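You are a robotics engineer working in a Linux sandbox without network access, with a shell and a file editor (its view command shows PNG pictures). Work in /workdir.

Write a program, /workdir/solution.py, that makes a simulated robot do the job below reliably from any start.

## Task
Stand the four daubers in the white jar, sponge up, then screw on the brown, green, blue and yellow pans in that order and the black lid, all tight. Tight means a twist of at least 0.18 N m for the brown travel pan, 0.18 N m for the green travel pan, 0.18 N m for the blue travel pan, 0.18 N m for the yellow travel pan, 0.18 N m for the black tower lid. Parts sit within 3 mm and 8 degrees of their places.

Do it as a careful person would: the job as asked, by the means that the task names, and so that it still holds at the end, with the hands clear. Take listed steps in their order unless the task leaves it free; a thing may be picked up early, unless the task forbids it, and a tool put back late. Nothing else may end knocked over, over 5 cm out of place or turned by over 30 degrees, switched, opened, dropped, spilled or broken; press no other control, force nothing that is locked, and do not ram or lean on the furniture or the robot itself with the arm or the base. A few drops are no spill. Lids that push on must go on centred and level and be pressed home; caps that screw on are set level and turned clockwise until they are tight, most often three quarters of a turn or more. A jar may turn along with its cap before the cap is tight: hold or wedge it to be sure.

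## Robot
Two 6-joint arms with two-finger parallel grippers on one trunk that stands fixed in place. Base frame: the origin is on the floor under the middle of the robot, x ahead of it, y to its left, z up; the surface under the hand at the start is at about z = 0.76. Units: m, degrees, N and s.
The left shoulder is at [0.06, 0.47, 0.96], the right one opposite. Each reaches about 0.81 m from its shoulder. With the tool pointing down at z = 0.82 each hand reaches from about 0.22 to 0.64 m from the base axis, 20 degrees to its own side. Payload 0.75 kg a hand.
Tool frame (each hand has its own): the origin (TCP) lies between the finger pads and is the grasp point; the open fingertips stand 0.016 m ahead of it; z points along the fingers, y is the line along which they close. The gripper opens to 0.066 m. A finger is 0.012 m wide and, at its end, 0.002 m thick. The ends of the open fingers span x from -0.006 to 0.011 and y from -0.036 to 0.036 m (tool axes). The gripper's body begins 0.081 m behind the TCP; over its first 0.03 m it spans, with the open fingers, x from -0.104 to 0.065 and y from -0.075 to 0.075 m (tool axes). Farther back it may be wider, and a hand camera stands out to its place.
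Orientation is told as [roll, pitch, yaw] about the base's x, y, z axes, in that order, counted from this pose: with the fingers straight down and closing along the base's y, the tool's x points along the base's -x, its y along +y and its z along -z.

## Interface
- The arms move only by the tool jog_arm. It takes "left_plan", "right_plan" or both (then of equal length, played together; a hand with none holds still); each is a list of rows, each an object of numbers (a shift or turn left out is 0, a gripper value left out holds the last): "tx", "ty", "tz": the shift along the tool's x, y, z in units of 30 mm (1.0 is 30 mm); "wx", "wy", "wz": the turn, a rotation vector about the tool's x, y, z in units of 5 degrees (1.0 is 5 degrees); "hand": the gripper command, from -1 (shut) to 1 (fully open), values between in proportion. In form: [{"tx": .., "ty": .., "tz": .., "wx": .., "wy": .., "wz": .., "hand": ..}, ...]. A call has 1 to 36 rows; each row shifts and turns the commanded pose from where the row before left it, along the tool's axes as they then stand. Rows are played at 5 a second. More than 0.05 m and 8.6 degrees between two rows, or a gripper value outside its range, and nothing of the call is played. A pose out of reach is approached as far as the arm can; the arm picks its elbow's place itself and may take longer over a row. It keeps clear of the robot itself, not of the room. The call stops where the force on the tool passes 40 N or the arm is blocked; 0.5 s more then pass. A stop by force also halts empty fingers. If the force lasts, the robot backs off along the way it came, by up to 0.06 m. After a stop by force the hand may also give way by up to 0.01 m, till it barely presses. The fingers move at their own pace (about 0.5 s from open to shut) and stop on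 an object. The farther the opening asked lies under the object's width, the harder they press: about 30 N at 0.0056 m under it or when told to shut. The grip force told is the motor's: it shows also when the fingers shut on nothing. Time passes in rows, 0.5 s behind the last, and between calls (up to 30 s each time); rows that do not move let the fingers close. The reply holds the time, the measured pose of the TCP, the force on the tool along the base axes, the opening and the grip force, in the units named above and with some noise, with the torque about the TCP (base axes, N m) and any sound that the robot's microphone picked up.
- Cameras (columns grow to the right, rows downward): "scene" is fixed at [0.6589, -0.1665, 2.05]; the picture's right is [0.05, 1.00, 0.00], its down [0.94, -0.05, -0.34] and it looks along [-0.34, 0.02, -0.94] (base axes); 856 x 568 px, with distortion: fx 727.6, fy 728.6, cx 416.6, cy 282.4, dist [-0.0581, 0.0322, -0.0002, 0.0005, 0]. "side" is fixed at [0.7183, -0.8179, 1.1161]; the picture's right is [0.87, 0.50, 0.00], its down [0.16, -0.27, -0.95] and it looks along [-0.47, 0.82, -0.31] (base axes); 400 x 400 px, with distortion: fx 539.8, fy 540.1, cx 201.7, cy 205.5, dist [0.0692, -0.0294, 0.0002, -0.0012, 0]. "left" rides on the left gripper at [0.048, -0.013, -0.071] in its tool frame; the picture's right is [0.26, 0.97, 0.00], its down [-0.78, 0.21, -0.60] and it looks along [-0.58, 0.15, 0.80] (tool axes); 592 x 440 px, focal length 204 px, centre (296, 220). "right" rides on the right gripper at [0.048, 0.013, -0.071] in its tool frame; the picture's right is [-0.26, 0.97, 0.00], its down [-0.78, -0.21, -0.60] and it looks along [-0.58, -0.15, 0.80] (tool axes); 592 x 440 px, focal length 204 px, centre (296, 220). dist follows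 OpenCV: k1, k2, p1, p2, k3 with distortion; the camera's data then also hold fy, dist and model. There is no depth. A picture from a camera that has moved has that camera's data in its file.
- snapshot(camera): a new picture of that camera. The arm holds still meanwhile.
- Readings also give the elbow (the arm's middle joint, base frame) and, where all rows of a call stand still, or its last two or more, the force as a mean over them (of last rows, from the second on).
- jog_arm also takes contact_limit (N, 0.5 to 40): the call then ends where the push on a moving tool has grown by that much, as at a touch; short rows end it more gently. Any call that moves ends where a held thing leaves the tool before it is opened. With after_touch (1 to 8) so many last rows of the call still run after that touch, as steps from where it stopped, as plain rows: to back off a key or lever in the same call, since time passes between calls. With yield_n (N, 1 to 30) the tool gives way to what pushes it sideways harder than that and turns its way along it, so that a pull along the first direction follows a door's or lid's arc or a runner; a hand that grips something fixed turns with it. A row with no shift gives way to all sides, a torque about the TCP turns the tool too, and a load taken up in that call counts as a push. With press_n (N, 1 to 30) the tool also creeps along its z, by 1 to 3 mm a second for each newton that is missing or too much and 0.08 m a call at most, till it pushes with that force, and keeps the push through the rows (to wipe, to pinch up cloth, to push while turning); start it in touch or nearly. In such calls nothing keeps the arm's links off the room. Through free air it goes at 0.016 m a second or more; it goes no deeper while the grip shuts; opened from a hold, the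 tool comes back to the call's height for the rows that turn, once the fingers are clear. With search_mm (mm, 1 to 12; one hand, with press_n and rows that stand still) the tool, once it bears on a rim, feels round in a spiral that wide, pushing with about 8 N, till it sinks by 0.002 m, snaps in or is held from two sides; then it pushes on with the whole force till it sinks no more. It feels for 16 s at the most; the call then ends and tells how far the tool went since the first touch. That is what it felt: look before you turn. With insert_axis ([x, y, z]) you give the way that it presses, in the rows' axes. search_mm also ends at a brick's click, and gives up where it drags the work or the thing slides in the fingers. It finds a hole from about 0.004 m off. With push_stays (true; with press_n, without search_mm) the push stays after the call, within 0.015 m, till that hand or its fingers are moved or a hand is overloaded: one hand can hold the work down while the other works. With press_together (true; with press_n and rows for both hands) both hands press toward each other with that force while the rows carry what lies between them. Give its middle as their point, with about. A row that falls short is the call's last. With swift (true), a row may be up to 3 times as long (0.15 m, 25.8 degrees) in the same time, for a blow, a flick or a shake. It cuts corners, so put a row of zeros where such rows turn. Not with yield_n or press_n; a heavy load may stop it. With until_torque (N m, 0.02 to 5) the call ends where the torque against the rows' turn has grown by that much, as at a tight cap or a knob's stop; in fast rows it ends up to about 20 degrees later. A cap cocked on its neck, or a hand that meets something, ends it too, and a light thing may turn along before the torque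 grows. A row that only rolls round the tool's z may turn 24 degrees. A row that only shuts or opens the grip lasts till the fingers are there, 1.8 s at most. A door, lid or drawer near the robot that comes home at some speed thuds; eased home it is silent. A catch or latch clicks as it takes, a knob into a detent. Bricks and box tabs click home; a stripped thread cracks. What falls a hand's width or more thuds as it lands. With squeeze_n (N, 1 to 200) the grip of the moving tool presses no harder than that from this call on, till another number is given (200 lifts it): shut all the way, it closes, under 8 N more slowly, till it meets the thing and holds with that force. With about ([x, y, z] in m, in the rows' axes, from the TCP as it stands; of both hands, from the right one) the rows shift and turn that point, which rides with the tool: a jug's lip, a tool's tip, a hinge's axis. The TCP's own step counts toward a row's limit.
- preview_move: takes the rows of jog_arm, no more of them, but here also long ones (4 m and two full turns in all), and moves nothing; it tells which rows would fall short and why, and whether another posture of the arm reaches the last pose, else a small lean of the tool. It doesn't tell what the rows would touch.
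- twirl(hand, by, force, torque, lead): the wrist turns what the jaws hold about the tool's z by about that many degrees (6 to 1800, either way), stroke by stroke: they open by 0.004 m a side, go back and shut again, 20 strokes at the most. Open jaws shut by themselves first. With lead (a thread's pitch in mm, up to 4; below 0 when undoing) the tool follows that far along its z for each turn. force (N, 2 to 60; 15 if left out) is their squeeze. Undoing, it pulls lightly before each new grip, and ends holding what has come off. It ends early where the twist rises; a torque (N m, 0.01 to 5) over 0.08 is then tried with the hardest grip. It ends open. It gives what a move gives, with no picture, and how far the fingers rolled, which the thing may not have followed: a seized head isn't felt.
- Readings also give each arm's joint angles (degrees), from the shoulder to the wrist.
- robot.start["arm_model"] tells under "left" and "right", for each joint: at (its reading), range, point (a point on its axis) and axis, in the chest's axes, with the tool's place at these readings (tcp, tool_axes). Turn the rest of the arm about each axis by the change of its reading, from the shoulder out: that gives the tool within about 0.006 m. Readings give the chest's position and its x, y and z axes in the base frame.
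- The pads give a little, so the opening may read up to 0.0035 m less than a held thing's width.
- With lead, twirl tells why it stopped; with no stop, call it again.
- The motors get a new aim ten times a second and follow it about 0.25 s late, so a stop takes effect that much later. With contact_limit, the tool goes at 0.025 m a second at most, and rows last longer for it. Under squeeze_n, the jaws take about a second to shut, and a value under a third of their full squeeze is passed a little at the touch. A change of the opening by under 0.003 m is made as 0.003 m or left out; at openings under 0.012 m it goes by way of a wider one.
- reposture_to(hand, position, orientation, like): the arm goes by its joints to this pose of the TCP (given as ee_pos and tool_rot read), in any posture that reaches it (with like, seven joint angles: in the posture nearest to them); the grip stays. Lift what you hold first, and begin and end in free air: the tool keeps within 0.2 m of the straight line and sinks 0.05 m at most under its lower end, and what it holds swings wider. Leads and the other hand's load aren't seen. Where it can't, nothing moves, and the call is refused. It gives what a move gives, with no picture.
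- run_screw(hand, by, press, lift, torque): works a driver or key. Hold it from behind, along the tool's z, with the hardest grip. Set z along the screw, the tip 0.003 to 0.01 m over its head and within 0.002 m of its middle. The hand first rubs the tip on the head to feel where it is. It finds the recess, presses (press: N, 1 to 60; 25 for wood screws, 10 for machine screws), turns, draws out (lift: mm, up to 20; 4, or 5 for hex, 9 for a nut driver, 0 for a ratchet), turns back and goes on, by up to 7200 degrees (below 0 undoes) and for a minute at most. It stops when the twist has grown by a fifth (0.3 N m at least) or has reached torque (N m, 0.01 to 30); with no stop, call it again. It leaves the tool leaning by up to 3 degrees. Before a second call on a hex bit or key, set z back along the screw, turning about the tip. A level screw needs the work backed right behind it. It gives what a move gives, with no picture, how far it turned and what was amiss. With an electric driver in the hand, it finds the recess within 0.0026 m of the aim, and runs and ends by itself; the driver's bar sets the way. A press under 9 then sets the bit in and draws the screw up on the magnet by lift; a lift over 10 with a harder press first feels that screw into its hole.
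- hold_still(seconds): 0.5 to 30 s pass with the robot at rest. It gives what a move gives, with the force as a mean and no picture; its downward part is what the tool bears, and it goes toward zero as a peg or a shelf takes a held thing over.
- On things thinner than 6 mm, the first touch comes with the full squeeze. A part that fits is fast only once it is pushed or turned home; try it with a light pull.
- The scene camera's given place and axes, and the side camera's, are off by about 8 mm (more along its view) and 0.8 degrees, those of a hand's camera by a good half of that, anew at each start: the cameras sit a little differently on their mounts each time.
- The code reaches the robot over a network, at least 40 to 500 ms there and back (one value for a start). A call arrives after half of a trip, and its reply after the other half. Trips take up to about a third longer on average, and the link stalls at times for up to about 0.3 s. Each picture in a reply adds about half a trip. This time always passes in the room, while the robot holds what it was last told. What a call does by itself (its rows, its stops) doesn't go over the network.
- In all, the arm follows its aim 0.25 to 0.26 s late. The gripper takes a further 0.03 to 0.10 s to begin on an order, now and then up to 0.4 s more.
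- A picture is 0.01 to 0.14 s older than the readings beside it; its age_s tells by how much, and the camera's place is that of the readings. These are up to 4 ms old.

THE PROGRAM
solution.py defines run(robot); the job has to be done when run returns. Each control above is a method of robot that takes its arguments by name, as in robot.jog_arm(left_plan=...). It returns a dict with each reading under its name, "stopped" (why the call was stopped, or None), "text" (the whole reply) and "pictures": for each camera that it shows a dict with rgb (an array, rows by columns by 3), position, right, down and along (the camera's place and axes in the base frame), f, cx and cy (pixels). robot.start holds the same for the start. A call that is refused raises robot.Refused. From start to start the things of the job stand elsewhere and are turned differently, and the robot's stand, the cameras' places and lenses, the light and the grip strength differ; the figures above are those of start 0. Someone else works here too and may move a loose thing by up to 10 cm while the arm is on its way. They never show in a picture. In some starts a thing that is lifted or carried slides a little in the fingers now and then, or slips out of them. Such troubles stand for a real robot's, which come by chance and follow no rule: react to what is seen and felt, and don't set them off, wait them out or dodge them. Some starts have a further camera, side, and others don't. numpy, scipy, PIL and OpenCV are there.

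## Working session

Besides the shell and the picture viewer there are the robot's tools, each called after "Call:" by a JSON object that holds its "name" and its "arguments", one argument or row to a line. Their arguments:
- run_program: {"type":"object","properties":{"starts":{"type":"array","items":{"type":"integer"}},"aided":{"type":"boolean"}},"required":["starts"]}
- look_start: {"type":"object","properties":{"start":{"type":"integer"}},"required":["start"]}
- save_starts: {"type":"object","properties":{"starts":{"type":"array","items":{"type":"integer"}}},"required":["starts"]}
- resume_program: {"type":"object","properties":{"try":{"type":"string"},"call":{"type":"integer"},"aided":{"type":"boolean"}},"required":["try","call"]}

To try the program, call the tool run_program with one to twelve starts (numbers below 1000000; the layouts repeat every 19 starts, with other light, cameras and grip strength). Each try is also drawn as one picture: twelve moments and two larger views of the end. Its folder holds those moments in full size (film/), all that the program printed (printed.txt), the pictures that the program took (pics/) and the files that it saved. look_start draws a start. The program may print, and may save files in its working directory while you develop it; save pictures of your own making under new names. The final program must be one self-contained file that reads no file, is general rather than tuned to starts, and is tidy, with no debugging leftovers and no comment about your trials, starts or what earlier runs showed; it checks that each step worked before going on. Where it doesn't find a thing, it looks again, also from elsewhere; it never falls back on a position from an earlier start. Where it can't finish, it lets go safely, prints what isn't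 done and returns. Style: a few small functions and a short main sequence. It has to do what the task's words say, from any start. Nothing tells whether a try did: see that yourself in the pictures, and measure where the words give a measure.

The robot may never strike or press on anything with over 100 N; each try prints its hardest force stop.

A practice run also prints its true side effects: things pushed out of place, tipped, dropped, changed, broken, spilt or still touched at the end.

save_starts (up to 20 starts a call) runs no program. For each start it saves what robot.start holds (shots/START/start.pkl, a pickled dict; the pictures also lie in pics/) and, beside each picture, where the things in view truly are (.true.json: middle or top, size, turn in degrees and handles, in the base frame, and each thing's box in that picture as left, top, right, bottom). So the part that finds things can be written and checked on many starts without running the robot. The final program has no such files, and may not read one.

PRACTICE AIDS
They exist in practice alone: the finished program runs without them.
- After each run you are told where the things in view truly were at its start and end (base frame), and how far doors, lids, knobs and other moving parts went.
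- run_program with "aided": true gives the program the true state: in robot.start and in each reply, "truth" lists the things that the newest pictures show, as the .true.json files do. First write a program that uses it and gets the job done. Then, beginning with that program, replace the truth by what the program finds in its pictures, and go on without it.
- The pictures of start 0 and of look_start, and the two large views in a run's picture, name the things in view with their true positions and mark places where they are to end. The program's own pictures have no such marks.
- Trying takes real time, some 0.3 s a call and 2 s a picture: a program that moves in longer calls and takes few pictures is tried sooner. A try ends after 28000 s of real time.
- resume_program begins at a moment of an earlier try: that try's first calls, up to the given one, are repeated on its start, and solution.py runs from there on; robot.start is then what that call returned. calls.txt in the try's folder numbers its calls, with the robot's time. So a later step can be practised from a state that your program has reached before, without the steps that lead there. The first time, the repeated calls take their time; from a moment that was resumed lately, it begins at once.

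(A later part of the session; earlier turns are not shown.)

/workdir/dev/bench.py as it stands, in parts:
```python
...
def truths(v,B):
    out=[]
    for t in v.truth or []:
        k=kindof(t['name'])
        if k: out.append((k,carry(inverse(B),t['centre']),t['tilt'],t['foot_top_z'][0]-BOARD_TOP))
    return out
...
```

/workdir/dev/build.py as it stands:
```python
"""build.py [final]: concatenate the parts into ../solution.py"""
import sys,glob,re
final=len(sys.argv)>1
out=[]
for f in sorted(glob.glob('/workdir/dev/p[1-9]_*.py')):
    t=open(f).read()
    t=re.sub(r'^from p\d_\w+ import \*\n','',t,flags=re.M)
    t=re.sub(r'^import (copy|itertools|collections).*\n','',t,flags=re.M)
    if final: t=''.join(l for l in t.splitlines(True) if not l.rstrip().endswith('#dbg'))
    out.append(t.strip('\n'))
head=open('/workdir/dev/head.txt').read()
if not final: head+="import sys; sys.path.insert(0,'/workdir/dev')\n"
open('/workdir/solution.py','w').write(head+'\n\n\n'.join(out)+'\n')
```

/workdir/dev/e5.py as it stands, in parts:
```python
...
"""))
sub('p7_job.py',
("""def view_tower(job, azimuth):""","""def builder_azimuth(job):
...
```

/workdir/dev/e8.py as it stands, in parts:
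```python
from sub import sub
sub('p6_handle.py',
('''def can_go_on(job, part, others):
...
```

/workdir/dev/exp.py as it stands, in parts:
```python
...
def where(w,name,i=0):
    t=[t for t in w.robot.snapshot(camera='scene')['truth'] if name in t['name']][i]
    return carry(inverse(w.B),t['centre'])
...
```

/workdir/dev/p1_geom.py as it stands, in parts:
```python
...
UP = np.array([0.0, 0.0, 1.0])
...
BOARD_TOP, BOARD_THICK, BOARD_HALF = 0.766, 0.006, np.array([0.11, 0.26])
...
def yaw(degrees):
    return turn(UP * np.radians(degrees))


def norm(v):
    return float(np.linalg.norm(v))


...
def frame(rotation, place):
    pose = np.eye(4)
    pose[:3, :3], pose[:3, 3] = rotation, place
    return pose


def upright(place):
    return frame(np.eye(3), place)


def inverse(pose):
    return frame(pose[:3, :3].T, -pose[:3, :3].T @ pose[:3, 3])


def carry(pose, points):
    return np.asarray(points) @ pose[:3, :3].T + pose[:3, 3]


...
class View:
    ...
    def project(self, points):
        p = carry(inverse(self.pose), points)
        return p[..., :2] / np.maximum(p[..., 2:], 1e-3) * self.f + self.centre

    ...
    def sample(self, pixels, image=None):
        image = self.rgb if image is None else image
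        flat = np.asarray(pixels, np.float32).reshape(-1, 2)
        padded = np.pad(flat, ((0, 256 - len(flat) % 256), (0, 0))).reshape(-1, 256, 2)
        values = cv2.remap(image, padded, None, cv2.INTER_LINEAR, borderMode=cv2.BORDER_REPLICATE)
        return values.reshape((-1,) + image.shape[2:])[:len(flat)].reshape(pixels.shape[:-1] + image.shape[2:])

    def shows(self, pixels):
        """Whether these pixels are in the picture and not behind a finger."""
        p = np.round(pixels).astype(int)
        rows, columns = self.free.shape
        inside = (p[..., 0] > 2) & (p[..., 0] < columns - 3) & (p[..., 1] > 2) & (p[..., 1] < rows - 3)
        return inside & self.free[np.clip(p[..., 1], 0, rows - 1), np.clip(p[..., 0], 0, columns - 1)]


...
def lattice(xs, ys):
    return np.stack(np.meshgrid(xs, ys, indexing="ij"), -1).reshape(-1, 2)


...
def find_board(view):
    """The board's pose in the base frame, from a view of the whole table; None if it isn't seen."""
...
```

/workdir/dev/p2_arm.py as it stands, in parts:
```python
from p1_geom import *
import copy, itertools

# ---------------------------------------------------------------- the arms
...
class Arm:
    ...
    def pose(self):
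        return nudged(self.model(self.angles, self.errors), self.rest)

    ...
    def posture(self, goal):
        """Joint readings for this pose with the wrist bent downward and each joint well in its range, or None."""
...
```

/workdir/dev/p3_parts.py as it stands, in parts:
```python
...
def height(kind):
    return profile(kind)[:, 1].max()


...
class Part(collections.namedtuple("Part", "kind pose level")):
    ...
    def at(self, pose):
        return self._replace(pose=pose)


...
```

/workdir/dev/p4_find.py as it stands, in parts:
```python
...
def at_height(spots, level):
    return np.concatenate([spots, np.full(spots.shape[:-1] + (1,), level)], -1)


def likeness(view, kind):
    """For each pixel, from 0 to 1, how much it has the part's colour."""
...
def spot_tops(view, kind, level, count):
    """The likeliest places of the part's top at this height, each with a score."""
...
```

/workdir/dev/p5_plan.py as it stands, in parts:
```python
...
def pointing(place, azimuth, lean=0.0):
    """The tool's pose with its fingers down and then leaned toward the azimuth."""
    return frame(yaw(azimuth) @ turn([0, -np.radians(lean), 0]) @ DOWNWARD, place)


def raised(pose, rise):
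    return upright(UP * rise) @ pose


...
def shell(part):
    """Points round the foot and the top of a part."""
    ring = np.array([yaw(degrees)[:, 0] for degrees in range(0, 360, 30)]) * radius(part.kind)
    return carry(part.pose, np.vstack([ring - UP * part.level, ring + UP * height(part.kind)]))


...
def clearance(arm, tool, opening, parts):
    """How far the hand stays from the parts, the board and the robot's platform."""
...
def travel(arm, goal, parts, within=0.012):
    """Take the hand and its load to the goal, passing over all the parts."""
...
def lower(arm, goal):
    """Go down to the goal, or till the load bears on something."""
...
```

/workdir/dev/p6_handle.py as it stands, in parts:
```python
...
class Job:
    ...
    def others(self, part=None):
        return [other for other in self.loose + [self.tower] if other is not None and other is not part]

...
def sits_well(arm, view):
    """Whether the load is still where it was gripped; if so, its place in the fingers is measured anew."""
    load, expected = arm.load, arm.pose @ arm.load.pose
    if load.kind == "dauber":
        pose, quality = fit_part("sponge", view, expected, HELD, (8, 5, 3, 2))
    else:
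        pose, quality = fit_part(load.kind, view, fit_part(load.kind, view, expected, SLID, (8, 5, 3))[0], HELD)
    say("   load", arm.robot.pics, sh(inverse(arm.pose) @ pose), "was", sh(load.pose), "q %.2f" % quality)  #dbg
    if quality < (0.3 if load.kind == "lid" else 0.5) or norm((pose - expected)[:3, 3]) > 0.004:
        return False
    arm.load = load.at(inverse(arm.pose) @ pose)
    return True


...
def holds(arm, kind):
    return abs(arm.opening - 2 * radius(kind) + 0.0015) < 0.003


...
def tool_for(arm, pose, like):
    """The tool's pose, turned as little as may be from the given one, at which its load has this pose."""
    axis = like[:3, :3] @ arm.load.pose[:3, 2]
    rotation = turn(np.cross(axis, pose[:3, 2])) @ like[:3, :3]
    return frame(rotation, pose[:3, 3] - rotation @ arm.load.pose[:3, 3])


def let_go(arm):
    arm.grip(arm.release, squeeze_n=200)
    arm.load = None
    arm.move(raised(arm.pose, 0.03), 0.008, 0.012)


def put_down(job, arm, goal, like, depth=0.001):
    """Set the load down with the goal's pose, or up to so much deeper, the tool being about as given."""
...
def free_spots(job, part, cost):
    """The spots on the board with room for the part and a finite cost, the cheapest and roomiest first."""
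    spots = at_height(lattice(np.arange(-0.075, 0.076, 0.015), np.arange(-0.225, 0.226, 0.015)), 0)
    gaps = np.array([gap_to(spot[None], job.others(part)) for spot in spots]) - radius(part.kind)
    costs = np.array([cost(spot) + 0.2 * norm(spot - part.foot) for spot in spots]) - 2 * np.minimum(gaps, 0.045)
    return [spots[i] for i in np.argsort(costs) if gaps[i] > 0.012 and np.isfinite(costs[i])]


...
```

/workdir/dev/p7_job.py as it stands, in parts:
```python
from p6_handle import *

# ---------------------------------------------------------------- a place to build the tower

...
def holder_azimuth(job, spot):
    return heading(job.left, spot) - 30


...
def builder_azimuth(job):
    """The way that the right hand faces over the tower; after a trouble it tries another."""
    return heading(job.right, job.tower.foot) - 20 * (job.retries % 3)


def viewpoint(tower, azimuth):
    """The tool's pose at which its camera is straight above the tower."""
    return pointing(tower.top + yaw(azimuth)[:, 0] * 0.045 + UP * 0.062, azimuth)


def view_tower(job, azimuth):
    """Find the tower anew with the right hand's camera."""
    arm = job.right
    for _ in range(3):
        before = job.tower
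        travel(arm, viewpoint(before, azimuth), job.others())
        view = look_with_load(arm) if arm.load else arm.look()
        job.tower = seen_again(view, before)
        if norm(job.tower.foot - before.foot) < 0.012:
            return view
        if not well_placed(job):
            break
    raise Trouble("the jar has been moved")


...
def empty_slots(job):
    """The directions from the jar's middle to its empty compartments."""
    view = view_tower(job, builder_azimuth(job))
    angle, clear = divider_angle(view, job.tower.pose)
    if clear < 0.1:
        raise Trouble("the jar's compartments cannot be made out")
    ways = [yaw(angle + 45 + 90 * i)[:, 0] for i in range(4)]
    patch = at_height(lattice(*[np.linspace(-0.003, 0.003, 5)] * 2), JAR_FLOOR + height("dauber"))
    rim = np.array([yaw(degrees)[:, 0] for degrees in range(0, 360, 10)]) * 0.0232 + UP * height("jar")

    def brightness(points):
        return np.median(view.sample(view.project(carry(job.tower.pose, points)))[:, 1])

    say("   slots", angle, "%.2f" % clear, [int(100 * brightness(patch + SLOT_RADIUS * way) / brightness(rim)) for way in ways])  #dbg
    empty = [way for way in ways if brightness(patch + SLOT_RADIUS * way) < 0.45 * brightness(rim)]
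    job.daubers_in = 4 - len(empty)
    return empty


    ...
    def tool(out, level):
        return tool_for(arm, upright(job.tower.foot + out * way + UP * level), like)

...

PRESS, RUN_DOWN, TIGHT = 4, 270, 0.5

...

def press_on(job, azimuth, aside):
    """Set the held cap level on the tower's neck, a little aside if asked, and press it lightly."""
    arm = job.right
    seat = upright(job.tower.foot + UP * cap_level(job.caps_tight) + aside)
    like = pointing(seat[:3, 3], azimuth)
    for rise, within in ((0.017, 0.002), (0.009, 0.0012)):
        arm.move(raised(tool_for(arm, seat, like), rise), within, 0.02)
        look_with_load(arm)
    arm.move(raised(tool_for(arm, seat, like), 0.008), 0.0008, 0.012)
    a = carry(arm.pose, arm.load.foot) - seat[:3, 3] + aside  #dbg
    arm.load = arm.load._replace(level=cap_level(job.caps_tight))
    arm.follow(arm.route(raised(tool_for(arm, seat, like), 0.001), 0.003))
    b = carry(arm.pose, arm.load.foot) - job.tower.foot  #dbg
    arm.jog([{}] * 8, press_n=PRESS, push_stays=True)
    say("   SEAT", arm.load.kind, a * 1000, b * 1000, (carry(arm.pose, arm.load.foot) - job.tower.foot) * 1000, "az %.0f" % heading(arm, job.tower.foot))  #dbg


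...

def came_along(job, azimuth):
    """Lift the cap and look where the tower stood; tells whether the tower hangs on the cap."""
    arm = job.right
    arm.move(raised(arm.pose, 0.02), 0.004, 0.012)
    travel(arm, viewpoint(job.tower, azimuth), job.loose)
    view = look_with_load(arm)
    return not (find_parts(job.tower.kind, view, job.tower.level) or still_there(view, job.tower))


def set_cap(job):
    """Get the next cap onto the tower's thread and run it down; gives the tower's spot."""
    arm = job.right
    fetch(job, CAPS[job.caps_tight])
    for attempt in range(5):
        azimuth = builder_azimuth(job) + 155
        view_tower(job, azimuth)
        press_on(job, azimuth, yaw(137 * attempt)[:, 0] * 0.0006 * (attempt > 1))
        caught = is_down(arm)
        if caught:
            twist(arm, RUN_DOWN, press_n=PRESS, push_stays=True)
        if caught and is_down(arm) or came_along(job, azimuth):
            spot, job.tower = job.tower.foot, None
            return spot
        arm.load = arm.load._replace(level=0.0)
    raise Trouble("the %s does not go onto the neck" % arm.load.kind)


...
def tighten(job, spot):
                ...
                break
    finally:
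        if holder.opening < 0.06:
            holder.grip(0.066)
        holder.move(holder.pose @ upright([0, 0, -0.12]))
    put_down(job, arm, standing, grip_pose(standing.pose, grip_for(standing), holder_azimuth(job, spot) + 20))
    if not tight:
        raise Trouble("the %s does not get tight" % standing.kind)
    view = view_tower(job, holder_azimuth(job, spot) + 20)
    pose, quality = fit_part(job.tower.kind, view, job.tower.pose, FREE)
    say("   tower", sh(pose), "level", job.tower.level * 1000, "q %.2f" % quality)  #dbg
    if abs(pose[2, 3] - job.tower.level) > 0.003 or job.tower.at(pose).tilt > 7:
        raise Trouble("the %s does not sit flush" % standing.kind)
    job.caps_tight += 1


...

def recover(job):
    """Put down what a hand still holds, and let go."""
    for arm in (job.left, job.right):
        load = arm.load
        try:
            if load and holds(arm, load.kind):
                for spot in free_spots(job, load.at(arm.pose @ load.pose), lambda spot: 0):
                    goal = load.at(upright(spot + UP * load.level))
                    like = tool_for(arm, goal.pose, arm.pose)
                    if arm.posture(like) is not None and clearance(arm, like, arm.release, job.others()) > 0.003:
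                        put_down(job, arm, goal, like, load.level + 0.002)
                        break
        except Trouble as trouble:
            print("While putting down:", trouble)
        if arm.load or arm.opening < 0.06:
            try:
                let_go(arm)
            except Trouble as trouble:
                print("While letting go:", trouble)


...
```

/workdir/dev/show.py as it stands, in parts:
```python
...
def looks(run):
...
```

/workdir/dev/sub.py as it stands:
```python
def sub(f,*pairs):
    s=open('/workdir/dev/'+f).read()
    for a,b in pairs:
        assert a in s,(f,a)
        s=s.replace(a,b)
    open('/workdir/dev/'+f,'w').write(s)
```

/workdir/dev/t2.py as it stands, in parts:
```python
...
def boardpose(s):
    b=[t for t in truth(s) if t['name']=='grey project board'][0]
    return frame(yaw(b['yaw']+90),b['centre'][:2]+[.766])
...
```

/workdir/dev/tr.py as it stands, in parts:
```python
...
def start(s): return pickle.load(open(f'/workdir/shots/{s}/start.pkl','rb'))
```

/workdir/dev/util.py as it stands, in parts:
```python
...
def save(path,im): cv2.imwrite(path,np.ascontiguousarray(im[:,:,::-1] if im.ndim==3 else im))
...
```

View /tmp/a.png

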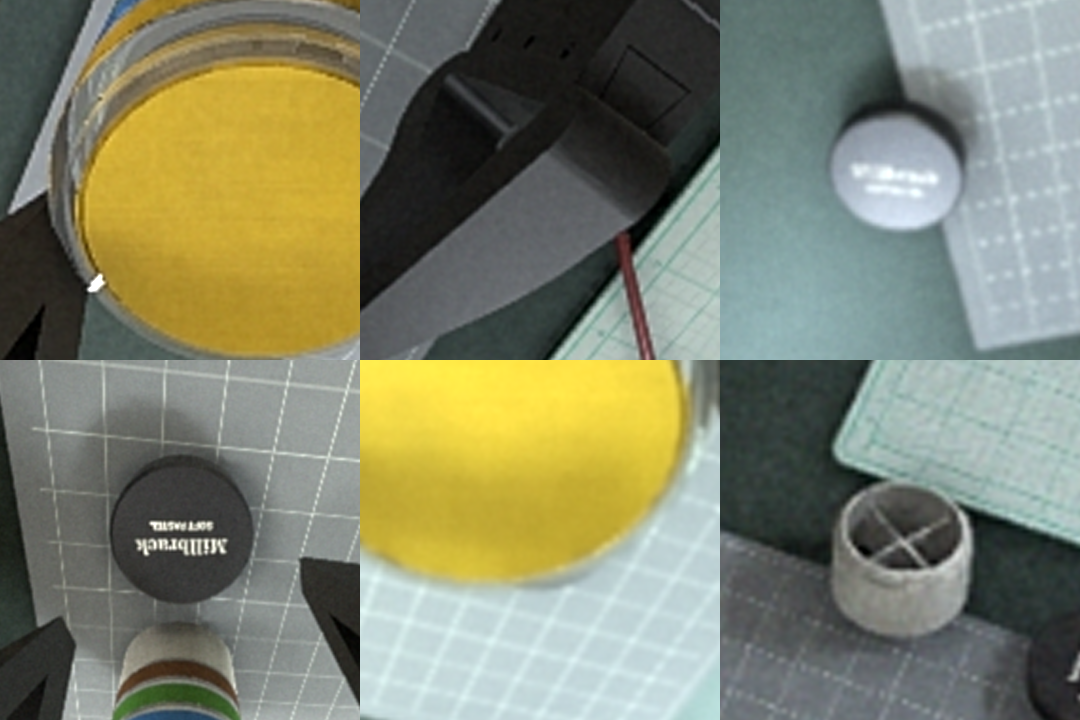

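```bash
cd /workdir/dev && cat > t50.py <<'E'
import sys; args=sys.argv[1:]; sys.argv=sys.argv[:1]
from show import *; from bench import truths
import re,glob,t2,pickle
out=[]
for f in sorted(glob.glob('/workdir/runs/03[2-7]_start*/dbg.txt')):
    run=f.split('/')[3]; V=looks(run); B=t2.boardpose(int(re.search(r'start(\d+)',run)[1])%19); pose=None
    for n,v in V.items():
        b=[t for t in v.truth or [] if 'project board' in t['name']]
        if b and n==1: B=frame(B[:3,:3],np.r_[b[0]['centre'][:2],BOARD_TOP])
        if v.cam=='scene':
            if pose is None: find_board(v); pose=v.pose
            v.pose=pose
        elif not hasattr(v,'tool') or v.opening<.06: continue
        for k,c,t,z in truths(v,B):
            if k not in('lid','jar'): continue
            if v.cam!='scene' and (norm((c-v.tool[:3,3])[:2])>(.06 if v.tool[2,3]<.15 else .12) or c[2]>v.tool[2,3]-.04): continue
            if k=='jar' and any(k2!='dauber' and k2!='jar' and norm((c2-c)[:2])<.03 for k2,c2,_,_ in truths(v,B)): continue
            ring=np.array([yaw(a)[:,0] for a in range(0,360,10)])*(.02 if k=='lid' else .0232)+c+UP*height(k)/2
            if v.shows(v.project(ring)).mean()<.9: continue
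            pixels = v.project(at_height(lattice(np.arange(-0.1, 0.1, 0.007), np.arange(-0.25, 0.25, 0.007)), 0))
            board = v.sample(pixels[v.shows(pixels)] if v.shows(pixels).sum() > 20 else pixels)
            colourful = np.ptp(np.log(board + 8), axis=1)
            board = board[colourful <= max(0.25, np.percentile(colourful, 20))]
            grey = np.median(board[board.mean(1) >= np.percentile(board.mean(1), 35)], 0)
            r=np.log((v.sample(v.project(ring))+8)/(grey+8)); col=np.median(np.stack([r.mean(1),r[:,0]-r[:,1],r[:,2]-r[:,1]],1),0)
            out.append((k,run,n,v.cam,col,c,z,float(v.sample(v.project(ring),likeness(v,k)).mean())))
pickle.dump(out,open('/tmp/cols.pkl','wb'))
for k in ('lid','jar'):
  for cam in (0,1):
    S=[o for o in out if o[0]==k and (o[3]=='scene')==cam]; C=np.array([o[4] for o in S])
    print(k,'scene' if cam else 'hand',len(S)); print(np.round(np.percentile(C,[0,2,10,50,90,98,100],axis=0).T*100).astype(int))
    print([(o[1][2:],o[2],int(o[4][0]*100),int(o[7]*100)) for o in sorted(S,key=lambda o:o[7])[:10]])
E
python t50.py
```

```text
[0, 0]Traceback (most recent call last):
  File "/workdir/dev/t50.py", line 6, in <module>
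    run=f.split('/')[3]; V=looks(run); B=t2.boardpose(int(re.search(r'start(\d+)',run)[1])%19); pose=None
                           ~~~~~^^^^^
  File "/workdir/dev/show.py", line 4, in looks
    L=readlog('/workdir/runs/'+run); out={}; n=0
  File "/workdir/dev/logrobot.py", line 18, in readlog
    f=open(path+'/log.pkl','rb'); out=[]
FileNotFoundError: [Errno 2] No such file or directory: '/workdir/runs/033_start3/log.pkl'
```

```bash
cd /workdir/dev && sed -i "s#03\[2-7\]_start\*/dbg.txt#03[2-7]_start*/log.pkl#" t50.py && python t50.py; df -h /workdir | tail -1
```

```text
[0, 0]
lid hand 78
[[-109 -105 -101  -88  -68  -29    7]
 [   1    1    2    4    6    6    6]
 [  -3   -2   -2    0    2    3    4]]
[('2_start6', 13, 6, 0), ('7_start25', 71, 1, 0), ('5_start18', 68, -101, 50), ('2_start12', 91, -54, 50), ('2_start12', 97, -55, 53), ('5_start12', 98, -106, 53), ('2_start12', 95, -58, 54), ('2_start12', 89, -57, 54), ('4_start4', 103, -108, 55), ('5_start12', 96, -59, 55)]
lid scene 377
[[-104 -102  -99  -81  -58  -44  -39]
 [   2    2    3    4    6    7    7]
 [  -4   -3   -2    0    2    3    3]]
[('5_start18', 104, -39, 25), ('5_start16', 81, -42, 28), ('5_start16', 11, -43, 29), ('5_start16', 77, -43, 30), ('7_start16', 11, -44, 30), ('5_start16', 109, -44, 30), ('5_start16', 44, -44, 30), ('5_start16', 17, -44, 30), ('5_start16', 122, -42, 30), ('5_start16', 27, -43, 30)]
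jar hand 26
[[-9 -8 -5 26 40 47 51]
 [ 1  2  3  4  4  5  5]
 [-7 -7 -6 -5 -4 -3 -3]]
[('5_start17', 9, -6, 27), ('7_start31', 15, 5, 27), ('5_start7', 9, -4, 30), ('4_start7', 9, -4, 30), ('5_start18', 9, -9, 31), ('7_start13', 12, 13, 38), ('5_start13', 12, 16, 39), ('4_start4', 13, 24, 44), ('7_start29', 9, 39, 44), ('5_start12', 9, 41, 44)]
jar scene 228
[[-16  -4  10  23  35  40  42]
 [  2   3   3   4   5   6   6]
 [ -8  -8  -7  -6  -4  -4  -3]]
[('7_start31', 8, -13, 12), ('7_start31', 1, -15, 12), ('7_start13', 1, -3, 18), ('5_start13', 1, -3, 18), ('5_start13', 8, -3, 18), ('7_start13', 8, -3, 18), ('5_start13', 11, -2, 20), ('5_start12', 1, -3, 20), ('2_start12', 1, -3, 20), ('7_start13', 11, -1, 20)]
/dev/vda        252G  7.5G   74G  10% /
```

```bash
cd /workdir/dev && python - <<'E'
from t39 import *
v=looks('035_start12')[98]
L=likeness(v,'lid')
print(spot_tops(v,'lid',.0137,8)); print(sh(v.pose))
p=v.project(np.array([[-.046,.06,.0137]])); print(p, v.sample(p,L))
im=np.hstack([v.rgb.clip(0,255).astype('u1'),np.dstack([L*255,L*255,np.where(v.free,L*255,120)]).astype('u1')])
save('/tmp/a.png',im)
E
grep -n -B3 -A6 "pic 9[5-9]" ../runs/035_start12/dbg.txt | cut -c1-160 | tail -22
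```

```text
[(np.float32(0.2430909), array([-0.1,  0.1,  0. ]))]
[-48.5 110.5 155.1] tilt [  2.8 -34.1]
[[293.4 157. ]] [0.1]
162-   seen yellow [-42.1  -9.9  71.3] tilt [0. 0.] moved [-1.6 -0.6  0. ]
163-   tower [-41.4  -9.4  72.9] tilt [-1.9 -1.6] level 71.2 q 1.00
164-survey yel[-42  -9] lid[101  60]
165:== step 4 4 call 565 pic 95
166-move lid left Grip(along=0.0095, opening=0.066, lean=24) 300 to [-45.  60.   0.]
167-   still lid q 0.78 colour 0.43 [ 0.6 -1.4  0. ]
168-   seen lid [101.3  58.8   0. ] tilt [-0.1  0. ] moved [ 0.6 -1.4  0. ]
169-   move 1.2 [3.  1.6 1. ] [ 3.9 -0.5  0.9] [ 1.2  0.  -0.3] [-0.4  0.8 -0.8] 0.2
170-   grip 0.0536 22.1 [-0.7  0.5 -0.3]
171-   load 97 [ 3.5  0.  20. ] tilt [-23.5   0.8] was [ 6.1  0.  20.4] tilt [-23.2  -0.1] q 0.70
```

View /tmp/a.png

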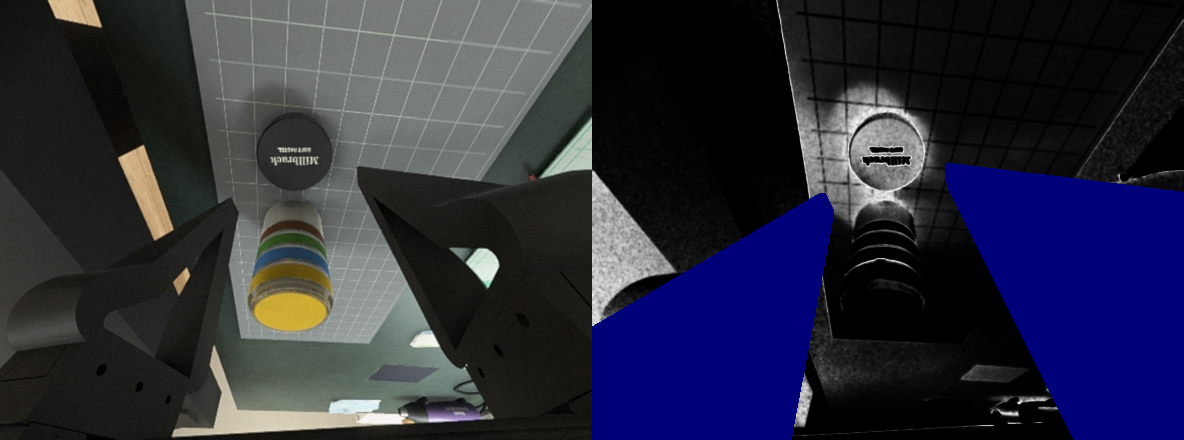

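```bash
cd /workdir/dev && python - <<'E'
from sub import sub
sub('p6_handle.py',('''    """Whether the load is still where it was gripped; if so, its place in the fingers is measured anew."""
''','''    """Measure the load's place in the fingers anew; tells whether it has stayed there, and is not cocked."""
'''),
('''    if quality < (0.3 if load.kind == "lid" else 0.5) or norm((pose - expected)[:3, 3]) > 0.004:
        return False
    arm.load = load.at(inverse(arm.pose) @ pose)
    return True
''','''    if quality < 0.5:
        return False
    arm.load = load.at(inverse(arm.pose) @ pose)
    return norm((pose - expected)[:3, 3]) < 0.004 and abs(arm.load.pose[1, 2]) < 0.08
'''))
sub('p7_job.py',('''def view_tower(job, azimuth):
    """Find the tower anew with the right hand's camera."""
    arm = job.right
    for _ in range(3):
        before = job.tower
        travel(arm, viewpoint(before, azimuth), job.others())
''','''def view_tower(job):
    """Find the tower anew with the right hand's camera."""
    arm = job.right
    for _ in range(3):
        before = job.tower
        travel(arm, viewpoint(job), job.others())
'''),
('''def viewpoint(tower, azimuth):
    """The tool's pose at which its camera is straight above the tower."""
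    return pointing(tower.top + yaw(azimuth)[:, 0] * 0.045 + UP * 0.062, azimuth)
''','''def viewpoint(job):
    """The right hand's pose at which its camera is straight above the tower."""
    azimuth = builder_azimuth(job)
    return pointing(job.tower.top + yaw(azimuth)[:, 0] * 0.045 + UP * 0.062, azimuth)
'''),
('''view = view_tower(job, builder_azimuth(job))''','''view = view_tower(job)'''),
('''        view_tower(job, builder_azimuth(job))''','''        view_tower(job)'''),
('''def press_on(job, azimuth, aside):''','''def press_on(job, aside):'''),
('''    like = pointing(seat[:3, 3], azimuth)
''','''    like = pointing(seat[:3, 3], builder_azimuth(job) + WIND_UP)
'''),
('''PRESS, RUN_DOWN, TIGHT = 4, 270, 0.5''','''PRESS, WIND_UP, RUN_DOWN, TIGHT = 4, 155, 270, 0.5'''),
('''def came_along(job, azimuth):''','''def came_along(job):'''),
('''travel(arm, viewpoint(job.tower, azimuth), job.loose)''','''travel(arm, viewpoint(job), job.loose)'''),
('''        azimuth = builder_azimuth(job) + 155
        view_tower(job, azimuth)
        press_on(job, azimuth, yaw''','''        view_tower(job)
        press_on(job, yaw'''),
('''or came_along(job, azimuth):''','''or came_along(job):'''),
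('''view = view_tower(job, holder_azimuth(job, spot) + 20)''','''view = view_tower(job)'''),
('''def recover(job):
    """Put down what a hand still holds, and let go."""
    for arm in (job.left, job.right):
        load = arm.load
        try:
            if load and holds(arm, load.kind):
                for spot in free_spots(job, load.at(arm.pose @ load.pose), lambda spot: 0):
                    goal = load.at(upright(spot + UP * load.level))
                    like = tool_for(arm, goal.pose, arm.pose)
                    if arm.posture(like) is not None and clearance(arm, like, arm.release, job.others()) > 0.003:
                        put_down(job, arm, goal, like, load.level + 0.002)
                        break
        except Trouble as trouble:
            print("While putting down:", trouble)
        if arm.load or arm.opening < 0.06:
            try:
                let_go(arm)
            except Trouble as trouble:
                print("While letting go:", trouble)
''','''def put_aside(job, arm):
    """Stand the load on a free spot nearby, if the hand reaches one."""
    load = arm.load
    for spot in free_spots(job, load.at(arm.pose @ load.pose), lambda spot: 0):
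        goal = load.at(upright(spot + UP * load.level))
        like = tool_for(arm, goal.pose, arm.pose)
        if arm.posture(like) is not None and clearance(arm, like, arm.release, job.others()) > 0.003:
            put_down(job, arm, goal, like, load.level + 0.002)
            return


def recover(job):
    """Put down what a hand still holds, on a free spot or else right below, and let go."""
    for arm in (job.left, job.right):
        with contextlib.suppress(Trouble):
            if arm.load and arm.opening > 0.004:
                put_aside(job, arm)
        with contextlib.suppress(Trouble):
            if arm.load and arm.opening > 0.004:
                lower(arm, raised(arm.pose, -carry(arm.pose, shell(arm.load))[:, 2].min()))
        with contextlib.suppress(Trouble):
            if arm.load or arm.opening < 0.06:
                let_go(arm)
'''))
sub('head.txt',('import copy\n','import contextlib\nimport copy\n'))
sub('p7_job.py',('from p6_handle import *\n','from p6_handle import *\nimport contextlib\n'))
sub('build.py',("(copy|itertools|collections)","(copy|itertools|collections|contextlib)"))
E
python build.py && grep -n "view_tower\|viewpoint\|press_on\|came_along" p7_job.py
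```

```text
38:def viewpoint(job):
44:def view_tower(job):
49:        travel(arm, viewpoint(job), job.others())
66:    view = view_tower(job)
108:        view_tower(job)
129:def press_on(job, aside):
153:def came_along(job):
157:    travel(arm, viewpoint(job), job.loose)
167:        view_tower(job)
168:        press_on(job, yaw(137 * attempt)[:, 0] * 0.0006 * (attempt > 1))
172:        if caught and is_down(arm) or came_along(job):
224:    view = view_tower(job)
```

Call:
{"name": "run_program", "arguments": {
  "starts": [24,25,31,40,41,42,45,46],
  "aided": true
}}

```text
start 24: the program ran to its end; ended at 1763 s after 856 calls; force stops 0; side effects: none; picture: runs/038_start24/film.png
truly, at the start (base frame, m): white dauber jar middle [0.314, -0.07, 0.783], turned 158.0 degrees; dauber middle [0.338, -0.216, 0.78], turned 93.0 degrees; dauber middle [0.421, 0.176, 0.78], turned 102.0 degrees; dauber middle [0.277, -0.269, 0.78], turned 160.0 degrees; dauber middle [0.51, -0.248, 0.767], turned 90.0 degrees; brown travel pan middle [0.471, -0.316, 0.775], turned -121.0 degrees; green travel pan middle [0.437, -0.043, 0.775], turned -31.0 degrees; blue travel pan middle [0.423, -0.182, 0.775], turned -112.0 degrees; yellow travel pan middle [0.301, 0.112, 0.775], turned -48.0 degrees; black tower lid middle [0.335, -0.311, 0.773], turned 113.0 degrees; grey project board middle [0.386, -0.065, 0.763], turned -92.0 degrees; fine red paintbrush middle [0.624, -0.091, 0.768], turned -33.0 degrees
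truly, at the end (base frame, m): white dauber jar middle [0.316, -0.062, 0.783], turned 161.0 degrees; dauber middle [0.329, -0.055, 0.784], turned 117.0 degrees; dauber middle [0.304, -0.068, 0.784], turned -179.0 degrees; dauber middle [0.31, -0.049, 0.784], turned 180.0 degrees; dauber middle [0.324, -0.076, 0.784], turned 132.0 degrees; brown travel pan middle [0.316, -0.062, 0.805], turned 87.0 degrees; green travel pan middle [0.316, -0.062, 0.819], turned 50.0 degrees; blue travel pan middle [0.316, -0.062, 0.833], turned 122.0 degrees; yellow travel pan middle [0.316, -0.062, 0.847], turned 126.0 degrees; black tower lid middle [0.316, -0.062, 0.858], turned -22.0 degrees
Trouble: the brown has slipped in the fingers
Trouble: stopped in row 5 (right hand): the held thing left the tool; the commanded pose is now the measured one
Trouble: the green has slipped in the fingers
Trouble: the yellow has slipped in the fingers
The daubers are in the jar, and the pans and the lid are on and tight.

start 25: the program ran to its end; ended at 1745 s after 840 calls; force stops 0; side effects: none; picture: runs/038_start25/film.png
truly, at the start (base frame, m): white dauber jar middle [0.381, -0.093, 0.783], turned -44.0 degrees; dauber middle [0.222, -0.106, 0.767], turned 95.0 degrees; dauber middle [0.341, 0.098, 0.78], turned -112.0 degrees; dauber middle [0.426, 0.194, 0.78], turned -17.0 degrees; dauber middle [0.426, 0.062, 0.78], turned 127.0 degrees; brown travel pan middle [0.457, -0.272, 0.775], turned -97.0 degrees; green travel pan middle [0.364, 0.162, 0.775], turned 65.0 degrees; blue travel pan middle [0.464, -0.15, 0.775], turned 81.0 degrees; yellow travel pan middle [0.27, -0.04, 0.775], turned 58.0 degrees; black tower lid middle [0.354,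 -0.305, 0.771], turned 77.0 degrees; grey project board middle [0.352, -0.035, 0.763], turned -89.0 degrees; fine red paintbrush middle [0.574, -0.041, 0.768], turned -33.0 degrees; empty cellophane sleeve middle [0.642, 0.299, 0.76], its own corners [[0.569, 0.324, 0.76], [0.589, 0.242, 0.761], [0.715, 0.274, 0.762], [0.695, 0.356, 0.762]], 100% lying open
truly, at the end (base frame, m): white dauber jar middle [0.382, -0.086, 0.783], turned -37.0 degrees; dauber middle [0.38, -0.072, 0.784], turned -164.0 degrees; dauber middle [0.368, -0.09, 0.784], turned -163.0 degrees; dauber middle [0.384, -0.099, 0.784], turned -79.0 degrees; dauber middle [0.396, -0.086, 0.784], turned 105.0 degrees; brown travel pan middle [0.382, -0.086, 0.805], turned -175.0 degrees; green travel pan middle [0.382, -0.086, 0.819], turned 115.0 degrees; blue travel pan middle [0.382, -0.086, 0.833], turned -79.0 degrees; yellow travel pan middle [0.382, -0.086, 0.847], turned -74.0 degrees; black tower lid middle [0.382, -0.086, 0.858], turned -83.0 degrees; blue card offcut middle [0.565, 0.47, 0.76], turned 14.0 degrees
Trouble: the brown has slipped in the fingers
The daubers are in the jar, and the pans and the lid are on and tight.

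start 31: the program ran to its end; ended at 1618 s after 909 calls; force stops 0; side effects: none; picture: runs/038_start31/film.png
truly, at the start (base frame, m): white dauber jar middle [0.471, 0.096, 0.782], turned 58.0 degrees; dauber middle [0.348, 0.094, 0.78], turned -47.0 degrees; dauber middle [0.285, -0.199, 0.78], turned 2.0 degrees; dauber middle [0.453, -0.279, 0.78], turned 166.0 degrees; dauber middle [0.326, -0.141, 0.78], turned -111.0 degrees; brown travel pan middle [0.464, -0.18, 0.775], turned 47.0 degrees; green travel pan middle [0.33, 0.168, 0.775], turned 14.0 degrees; blue travel pan middle [0.263, -0.315, 0.774], turned 127.0 degrees; yellow travel pan middle [0.288, 0.032, 0.775], turned -70.0 degrees; black tower lid middle [0.456, 0.009, 0.773], turned -180.0 degrees; grey project board middle [0.355, -0.05, 0.763], turned -90.0 degrees; empty cellophane sleeve middle [0.642, 0.299, 0.76], its own corners [[0.569, 0.324, 0.76], [0.589, 0.242, 0.761], [0.715, 0.274, 0.762], [0.695, 0.356, 0.762]], 100% lying open; blue card offcut middle [0.565, 0.47, 0.76], turned 14.0 degrees; fine red paintbrush middle [0.574, -0.041, 0.768], turned -33.0 degrees; ochre pastel lid middle [0.751, 0.227, 0.772], turned -4.0 degrees; ochre pastel pan middle [0.751, 0.227, 0.767], turned -4.0 degrees
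truly, at the end (base frame, m): white dauber jar middle [0.344, -0.039, 0.783], turned -50.0 degrees; dauber middle [0.33, -0.038, 0.784], turned 171.0 degrees; dauber middle [0.344, -0.024, 0.784], turned -34.0 degrees; dauber middle [0.346, -0.054, 0.784], turned 87.0 degrees; dauber middle [0.358, -0.04, 0.784], turned -155.0 degrees; brown travel pan middle [0.344, -0.039, 0.805], turned -175.0 degrees; green travel pan middle [0.344, -0.039, 0.819], turned -152.0 degrees; blue travel pan middle [0.344, -0.039, 0.833], turned -63.0 degrees; yellow travel pan middle [0.344, -0.039, 0.847], turned 128.0 degrees; black tower lid middle [0.344, -0.039, 0.858], turned 19.0 degrees; blue card offcut middle [0.565, 0.47, 0.76], turned 14.0 degrees; navy card middle [0.59, -0.47, 0.76], turned -4.0 degrees
Trouble: the brown does not go onto the neck
The daubers are in the jar, and the pans and the lid are on and tight.

start 40: the program ran to its end; ended at 1799 s after 896 calls; force stops 0; side effects: none; picture: runs/038_start40/film.png
truly, at the start (base frame, m): white dauber jar middle [0.299, 0.03, 0.783], turned 17.0 degrees; dauber middle [0.363, -0.167, 0.78], turned 167.0 degrees; dauber middle [0.376, 0.149, 0.78], turned 80.0 degrees; dauber middle [0.478, -0.072, 0.774], turned 89.0 degrees; dauber middle [0.368, -0.041, 0.78], turned -136.0 degrees; brown travel pan middle [0.441, -0.132, 0.775], turned 122.0 degrees; green travel pan middle [0.311, 0.182, 0.775], turned -24.0 degrees; blue travel pan middle [0.286, -0.152, 0.775], turned 123.0 degrees; yellow travel pan middle [0.475, 0.179, 0.773], turned 81.0 degrees; black tower lid middle [0.269, -0.235, 0.773], turned -85.0 degrees; grey project board middle [0.348, 0.007,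 0.763], turned -90.0 degrees; fine red paintbrush middle [0.574, -0.041, 0.768], turned -33.0 degrees; glass craft mat middle [0.69, -0.033, 0.762], turned -90.0 degrees; empty cellophane sleeve middle [0.642, 0.299, 0.76], its own corners [[0.569, 0.324, 0.76], [0.589, 0.242, 0.761], [0.715, 0.274, 0.762], [0.695, 0.356, 0.762]], 100% lying open; landscape card middle [0.698, -0.088, 0.767], turned -136.0 degrees; blue card offcut middle [0.565, 0.47, 0.76], turned 14.0 degrees
truly, at the end (base frame, m): white dauber jar middle [0.356, -0.086, 0.783], turned -29.0 degrees; dauber middle [0.349, -0.073, 0.784], turned 173.0 degrees; dauber middle [0.342, -0.091, 0.784], turned -97.0 degrees; dauber middle [0.357, -0.1, 0.784], turned 22.0 degrees; dauber middle [0.369, -0.08, 0.784], turned -129.0 degrees; brown travel pan middle [0.356, -0.086, 0.805], turned -97.0 degrees; green travel pan middle [0.356, -0.086, 0.819], turned -85.0 degrees; blue travel pan middle [0.356, -0.086, 0.833], turned -30.0 degrees; yellow travel pan middle [0.356, -0.086, 0.847], turned 172.0 degrees; black tower lid middle [0.356, -0.086, 0.858], turned 142.0 degrees; blue card offcut middle [0.565, 0.47, 0.76], turned 14.0 degrees; navy card middle [0.59, -0.47, 0.76], turned -4.0 degrees
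Trouble: the brown does not go onto the neck
The daubers are in the jar, and the pans and the lid are on and tight.

start 41: the program ran to its end; ended at 1610 s after 746 calls; force stops 0; side effects: none; picture: runs/038_start41/film.png
truly, at the start (base frame, m): white dauber jar middle [0.347, -0.073, 0.783], turned -15.0 degrees; dauber middle [0.261, -0.1, 0.767], turned 91.0 degrees; dauber middle [0.424, -0.096, 0.78], turned -28.0 degrees; dauber middle [0.526, -0.156, 0.774], turned -180.0 degrees; dauber middle [0.48, 0.039, 0.78], turned 126.0 degrees; brown travel pan middle [0.514, -0.238, 0.774], turned 92.0 degrees; green travel pan middle [0.32, 0.146, 0.775], turned -118.0 degrees; blue travel pan middle [0.395, -0.18, 0.775], turned 89.0 degrees; yellow travel pan middle [0.498, 0.112, 0.775], turned 0.0 degrees; black tower lid middle [0.438, -0.273, 0.773], turned 71.0 degrees; grey project board middle [0.395, -0.033, 0.763], turned -90.0 degrees; fine red paintbrush middle [0.624, -0.091, 0.768], turned -33.0 degrees
truly, at the end (base frame, m): white dauber jar middle [0.352, -0.068, 0.783], turned -89.0 degrees; dauber middle [0.362, -0.059, 0.784], turned -118.0 degrees; dauber middle [0.363, -0.077, 0.784], turned -146.0 degrees; dauber middle [0.342, -0.06, 0.784], turned 73.0 degrees; dauber middle [0.342, -0.077, 0.784], turned 19.0 degrees; brown travel pan middle [0.352, -0.068, 0.805], turned 139.0 degrees; green travel pan middle [0.352, -0.068, 0.819], turned -21.0 degrees; blue travel pan middle [0.352, -0.068, 0.833], turned -61.0 degrees; yellow travel pan middle [0.352, -0.068, 0.847], turned 17.0 degrees; black tower lid middle [0.352, -0.068, 0.858], turned -54.0 degrees; blue card offcut middle [0.615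, 0.42, 0.76], turned 14.0 degrees
Trouble: the dauber is not where it was
The daubers are in the jar, and the pans and the lid are on and tight.

start 42: the program ran to its end; ended at 1307 s after 725 calls; force stops 0; side effects: none; picture: runs/038_start42/film.png
truly, at the start (base frame, m): white dauber jar middle [0.382, -0.124, 0.783], turned 98.0 degrees; dauber middle [0.445, 0.082, 0.78], turned -33.0 degrees; dauber middle [0.457, -0.093, 0.78], turned -25.0 degrees; dauber middle [0.414, 0.049, 0.78], turned -175.0 degrees; dauber middle [0.373, 0.032, 0.78], turned -20.0 degrees; brown travel pan middle [0.283, -0.35, 0.775], turned 116.0 degrees; green travel pan middle [0.296, 0.0, 0.775], turned -50.0 degrees; blue travel pan middle [0.257, -0.125, 0.775], turned -92.0 degrees; yellow travel pan middle [0.297, 0.09, 0.775], turned -171.0 degrees; black tower lid middle [0.442, -0.399, 0.771], turned 167.0 degrees; grey project board middle [0.352, -0.129, 0.763], turned -85.0 degrees; fine red paintbrush middle [0.574, -0.141, 0.768], turned -33.0 degrees; empty cellophane sleeve middle [0.642, 0.199, 0.76], its own corners [[0.569, 0.224, 0.76], [0.589, 0.142, 0.761], [0.715, 0.173, 0.762], [0.695, 0.256, 0.762]], 100% lying open
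truly, at the end (base frame, m): white dauber jar middle [0.384, -0.123, 0.783], turned 82.0 degrees; dauber middle [0.373, -0.13, 0.784], turned 36.0 degrees; dauber middle [0.394, -0.115, 0.784], turned -86.0 degrees; dauber middle [0.376, -0.11, 0.784], turned -149.0 degrees; dauber middle [0.394, -0.134, 0.784], turned 7.0 degrees; brown travel pan middle [0.384, -0.123, 0.805], turned 7.0 degrees; green travel pan middle [0.384, -0.123, 0.819], turned 165.0 degrees; blue travel pan middle [0.384, -0.123, 0.833], turned 157.0 degrees; yellow travel pan middle [0.384, -0.123, 0.847], turned -65.0 degrees; black tower lid middle [0.384, -0.123, 0.858], turned -2.0 degrees; grey project board middle [0.352, -0.129, 0.763], turned -85.0 degrees; blue card offcut middle [0.565, 0.37, 0.76], turned 14.0 degrees
The daubers are in the jar, and the pans and the lid are on and tight.

start 45: the program ran to its end; ended at 1223 s after 680 calls; force stops 0; side effects: none; picture: runs/038_start45/film.png
truly, at the start (base frame, m): white dauber jar middle [0.402, 0.15, 0.783], turned -173.0 degrees; dauber middle [0.456, 0.065, 0.78], turned -125.0 degrees; dauber middle [0.53, -0.184, 0.774], turned 93.0 degrees; dauber middle [0.322, -0.087, 0.78], turned -45.0 degrees; dauber middle [0.432, -0.225, 0.78], turned 149.0 degrees; brown travel pan middle [0.379, -0.153, 0.775], turned 5.0 degrees; green travel pan middle [0.444, -0.077, 0.775], turned 61.0 degrees; blue travel pan middle [0.347, -0.276, 0.775], turned 35.0 degrees; yellow travel pan middle [0.39, 0.065, 0.775], turned 9.0 degrees; black tower lid middle [0.313, -0.365, 0.771], turned -2.0 degrees; grey project board middle [0.394, -0.091, 0.763], turned -92.0 degrees; fine red paintbrush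 middle [0.624, -0.091, 0.768], turned -33.0 degrees
truly, at the end (base frame, m): white dauber jar middle [0.321, -0.025, 0.783], turned 96.0 degrees; dauber middle [0.31, -0.014, 0.784], turned 144.0 degrees; dauber middle [0.311, -0.036, 0.784], turned -44.0 degrees; dauber middle [0.332, -0.034, 0.784], turned -132.0 degrees; dauber middle [0.33, -0.012, 0.784], turned 106.0 degrees; brown travel pan middle [0.321, -0.025, 0.805], turned -169.0 degrees; green travel pan middle [0.321, -0.025, 0.819], turned -108.0 degrees; blue travel pan middle [0.321, -0.025, 0.833], turned -93.0 degrees; yellow travel pan middle [0.321, -0.025, 0.847], turned -16.0 degrees; black tower lid middle [0.321, -0.025, 0.858], turned -165.0 degrees
The daubers are in the jar, and the pans and the lid are on and tight.

start 46: the program ran to its end; ended at 1506 s after 769 calls; force stops 0; side effects: none; picture: runs/038_start46/film.png
truly, at the start (base frame, m): white dauber jar middle [0.373, 0.142, 0.783], turned 55.0 degrees; dauber middle [0.395, -0.073, 0.78], turned -96.0 degrees; dauber middle [0.47, 0.002, 0.78], turned -179.0 degrees; dauber middle [0.508, 0.011, 0.78], turned 91.0 degrees; dauber middle [0.475, -0.056, 0.78], turned -60.0 degrees; brown travel pan middle [0.506, -0.174, 0.775], turned -16.0 degrees; green travel pan middle [0.333, -0.034, 0.775], turned 120.0 degrees; blue travel pan middle [0.357, -0.143, 0.775], turned 80.0 degrees; yellow travel pan middle [0.47, 0.139, 0.775], turned -54.0 degrees; black tower lid middle [0.357, -0.242, 0.773], turned -98.0 degrees; grey project board middle [0.413, -0.02, 0.763], turned -92.0 degrees; fine red paintbrush middle [0.624, 0.009, 0.768], turned -33.0 degrees
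truly, at the end (base frame, m): white dauber jar middle [0.339, -0.055, 0.783], turned -30.0 degrees; dauber middle [0.352, -0.051, 0.784], turned -141.0 degrees; dauber middle [0.334, -0.041, 0.784], turned 117.0 degrees; dauber middle [0.326, -0.06, 0.784], turned 104.0 degrees; dauber middle [0.341, -0.07, 0.784], turned -113.0 degrees; brown travel pan middle [0.339, -0.055, 0.805], turned 140.0 degrees; green travel pan middle [0.339, -0.055, 0.819], turned -50.0 degrees; blue travel pan middle [0.339, -0.055, 0.833], turned -87.0 degrees; yellow travel pan middle [0.339, -0.055, 0.847], turned 147.0 degrees; black tower lid middle [0.339, -0.055, 0.858], turned 152.0 degrees
The daubers are in the jar, and the pans and the lid are on and tight.
```

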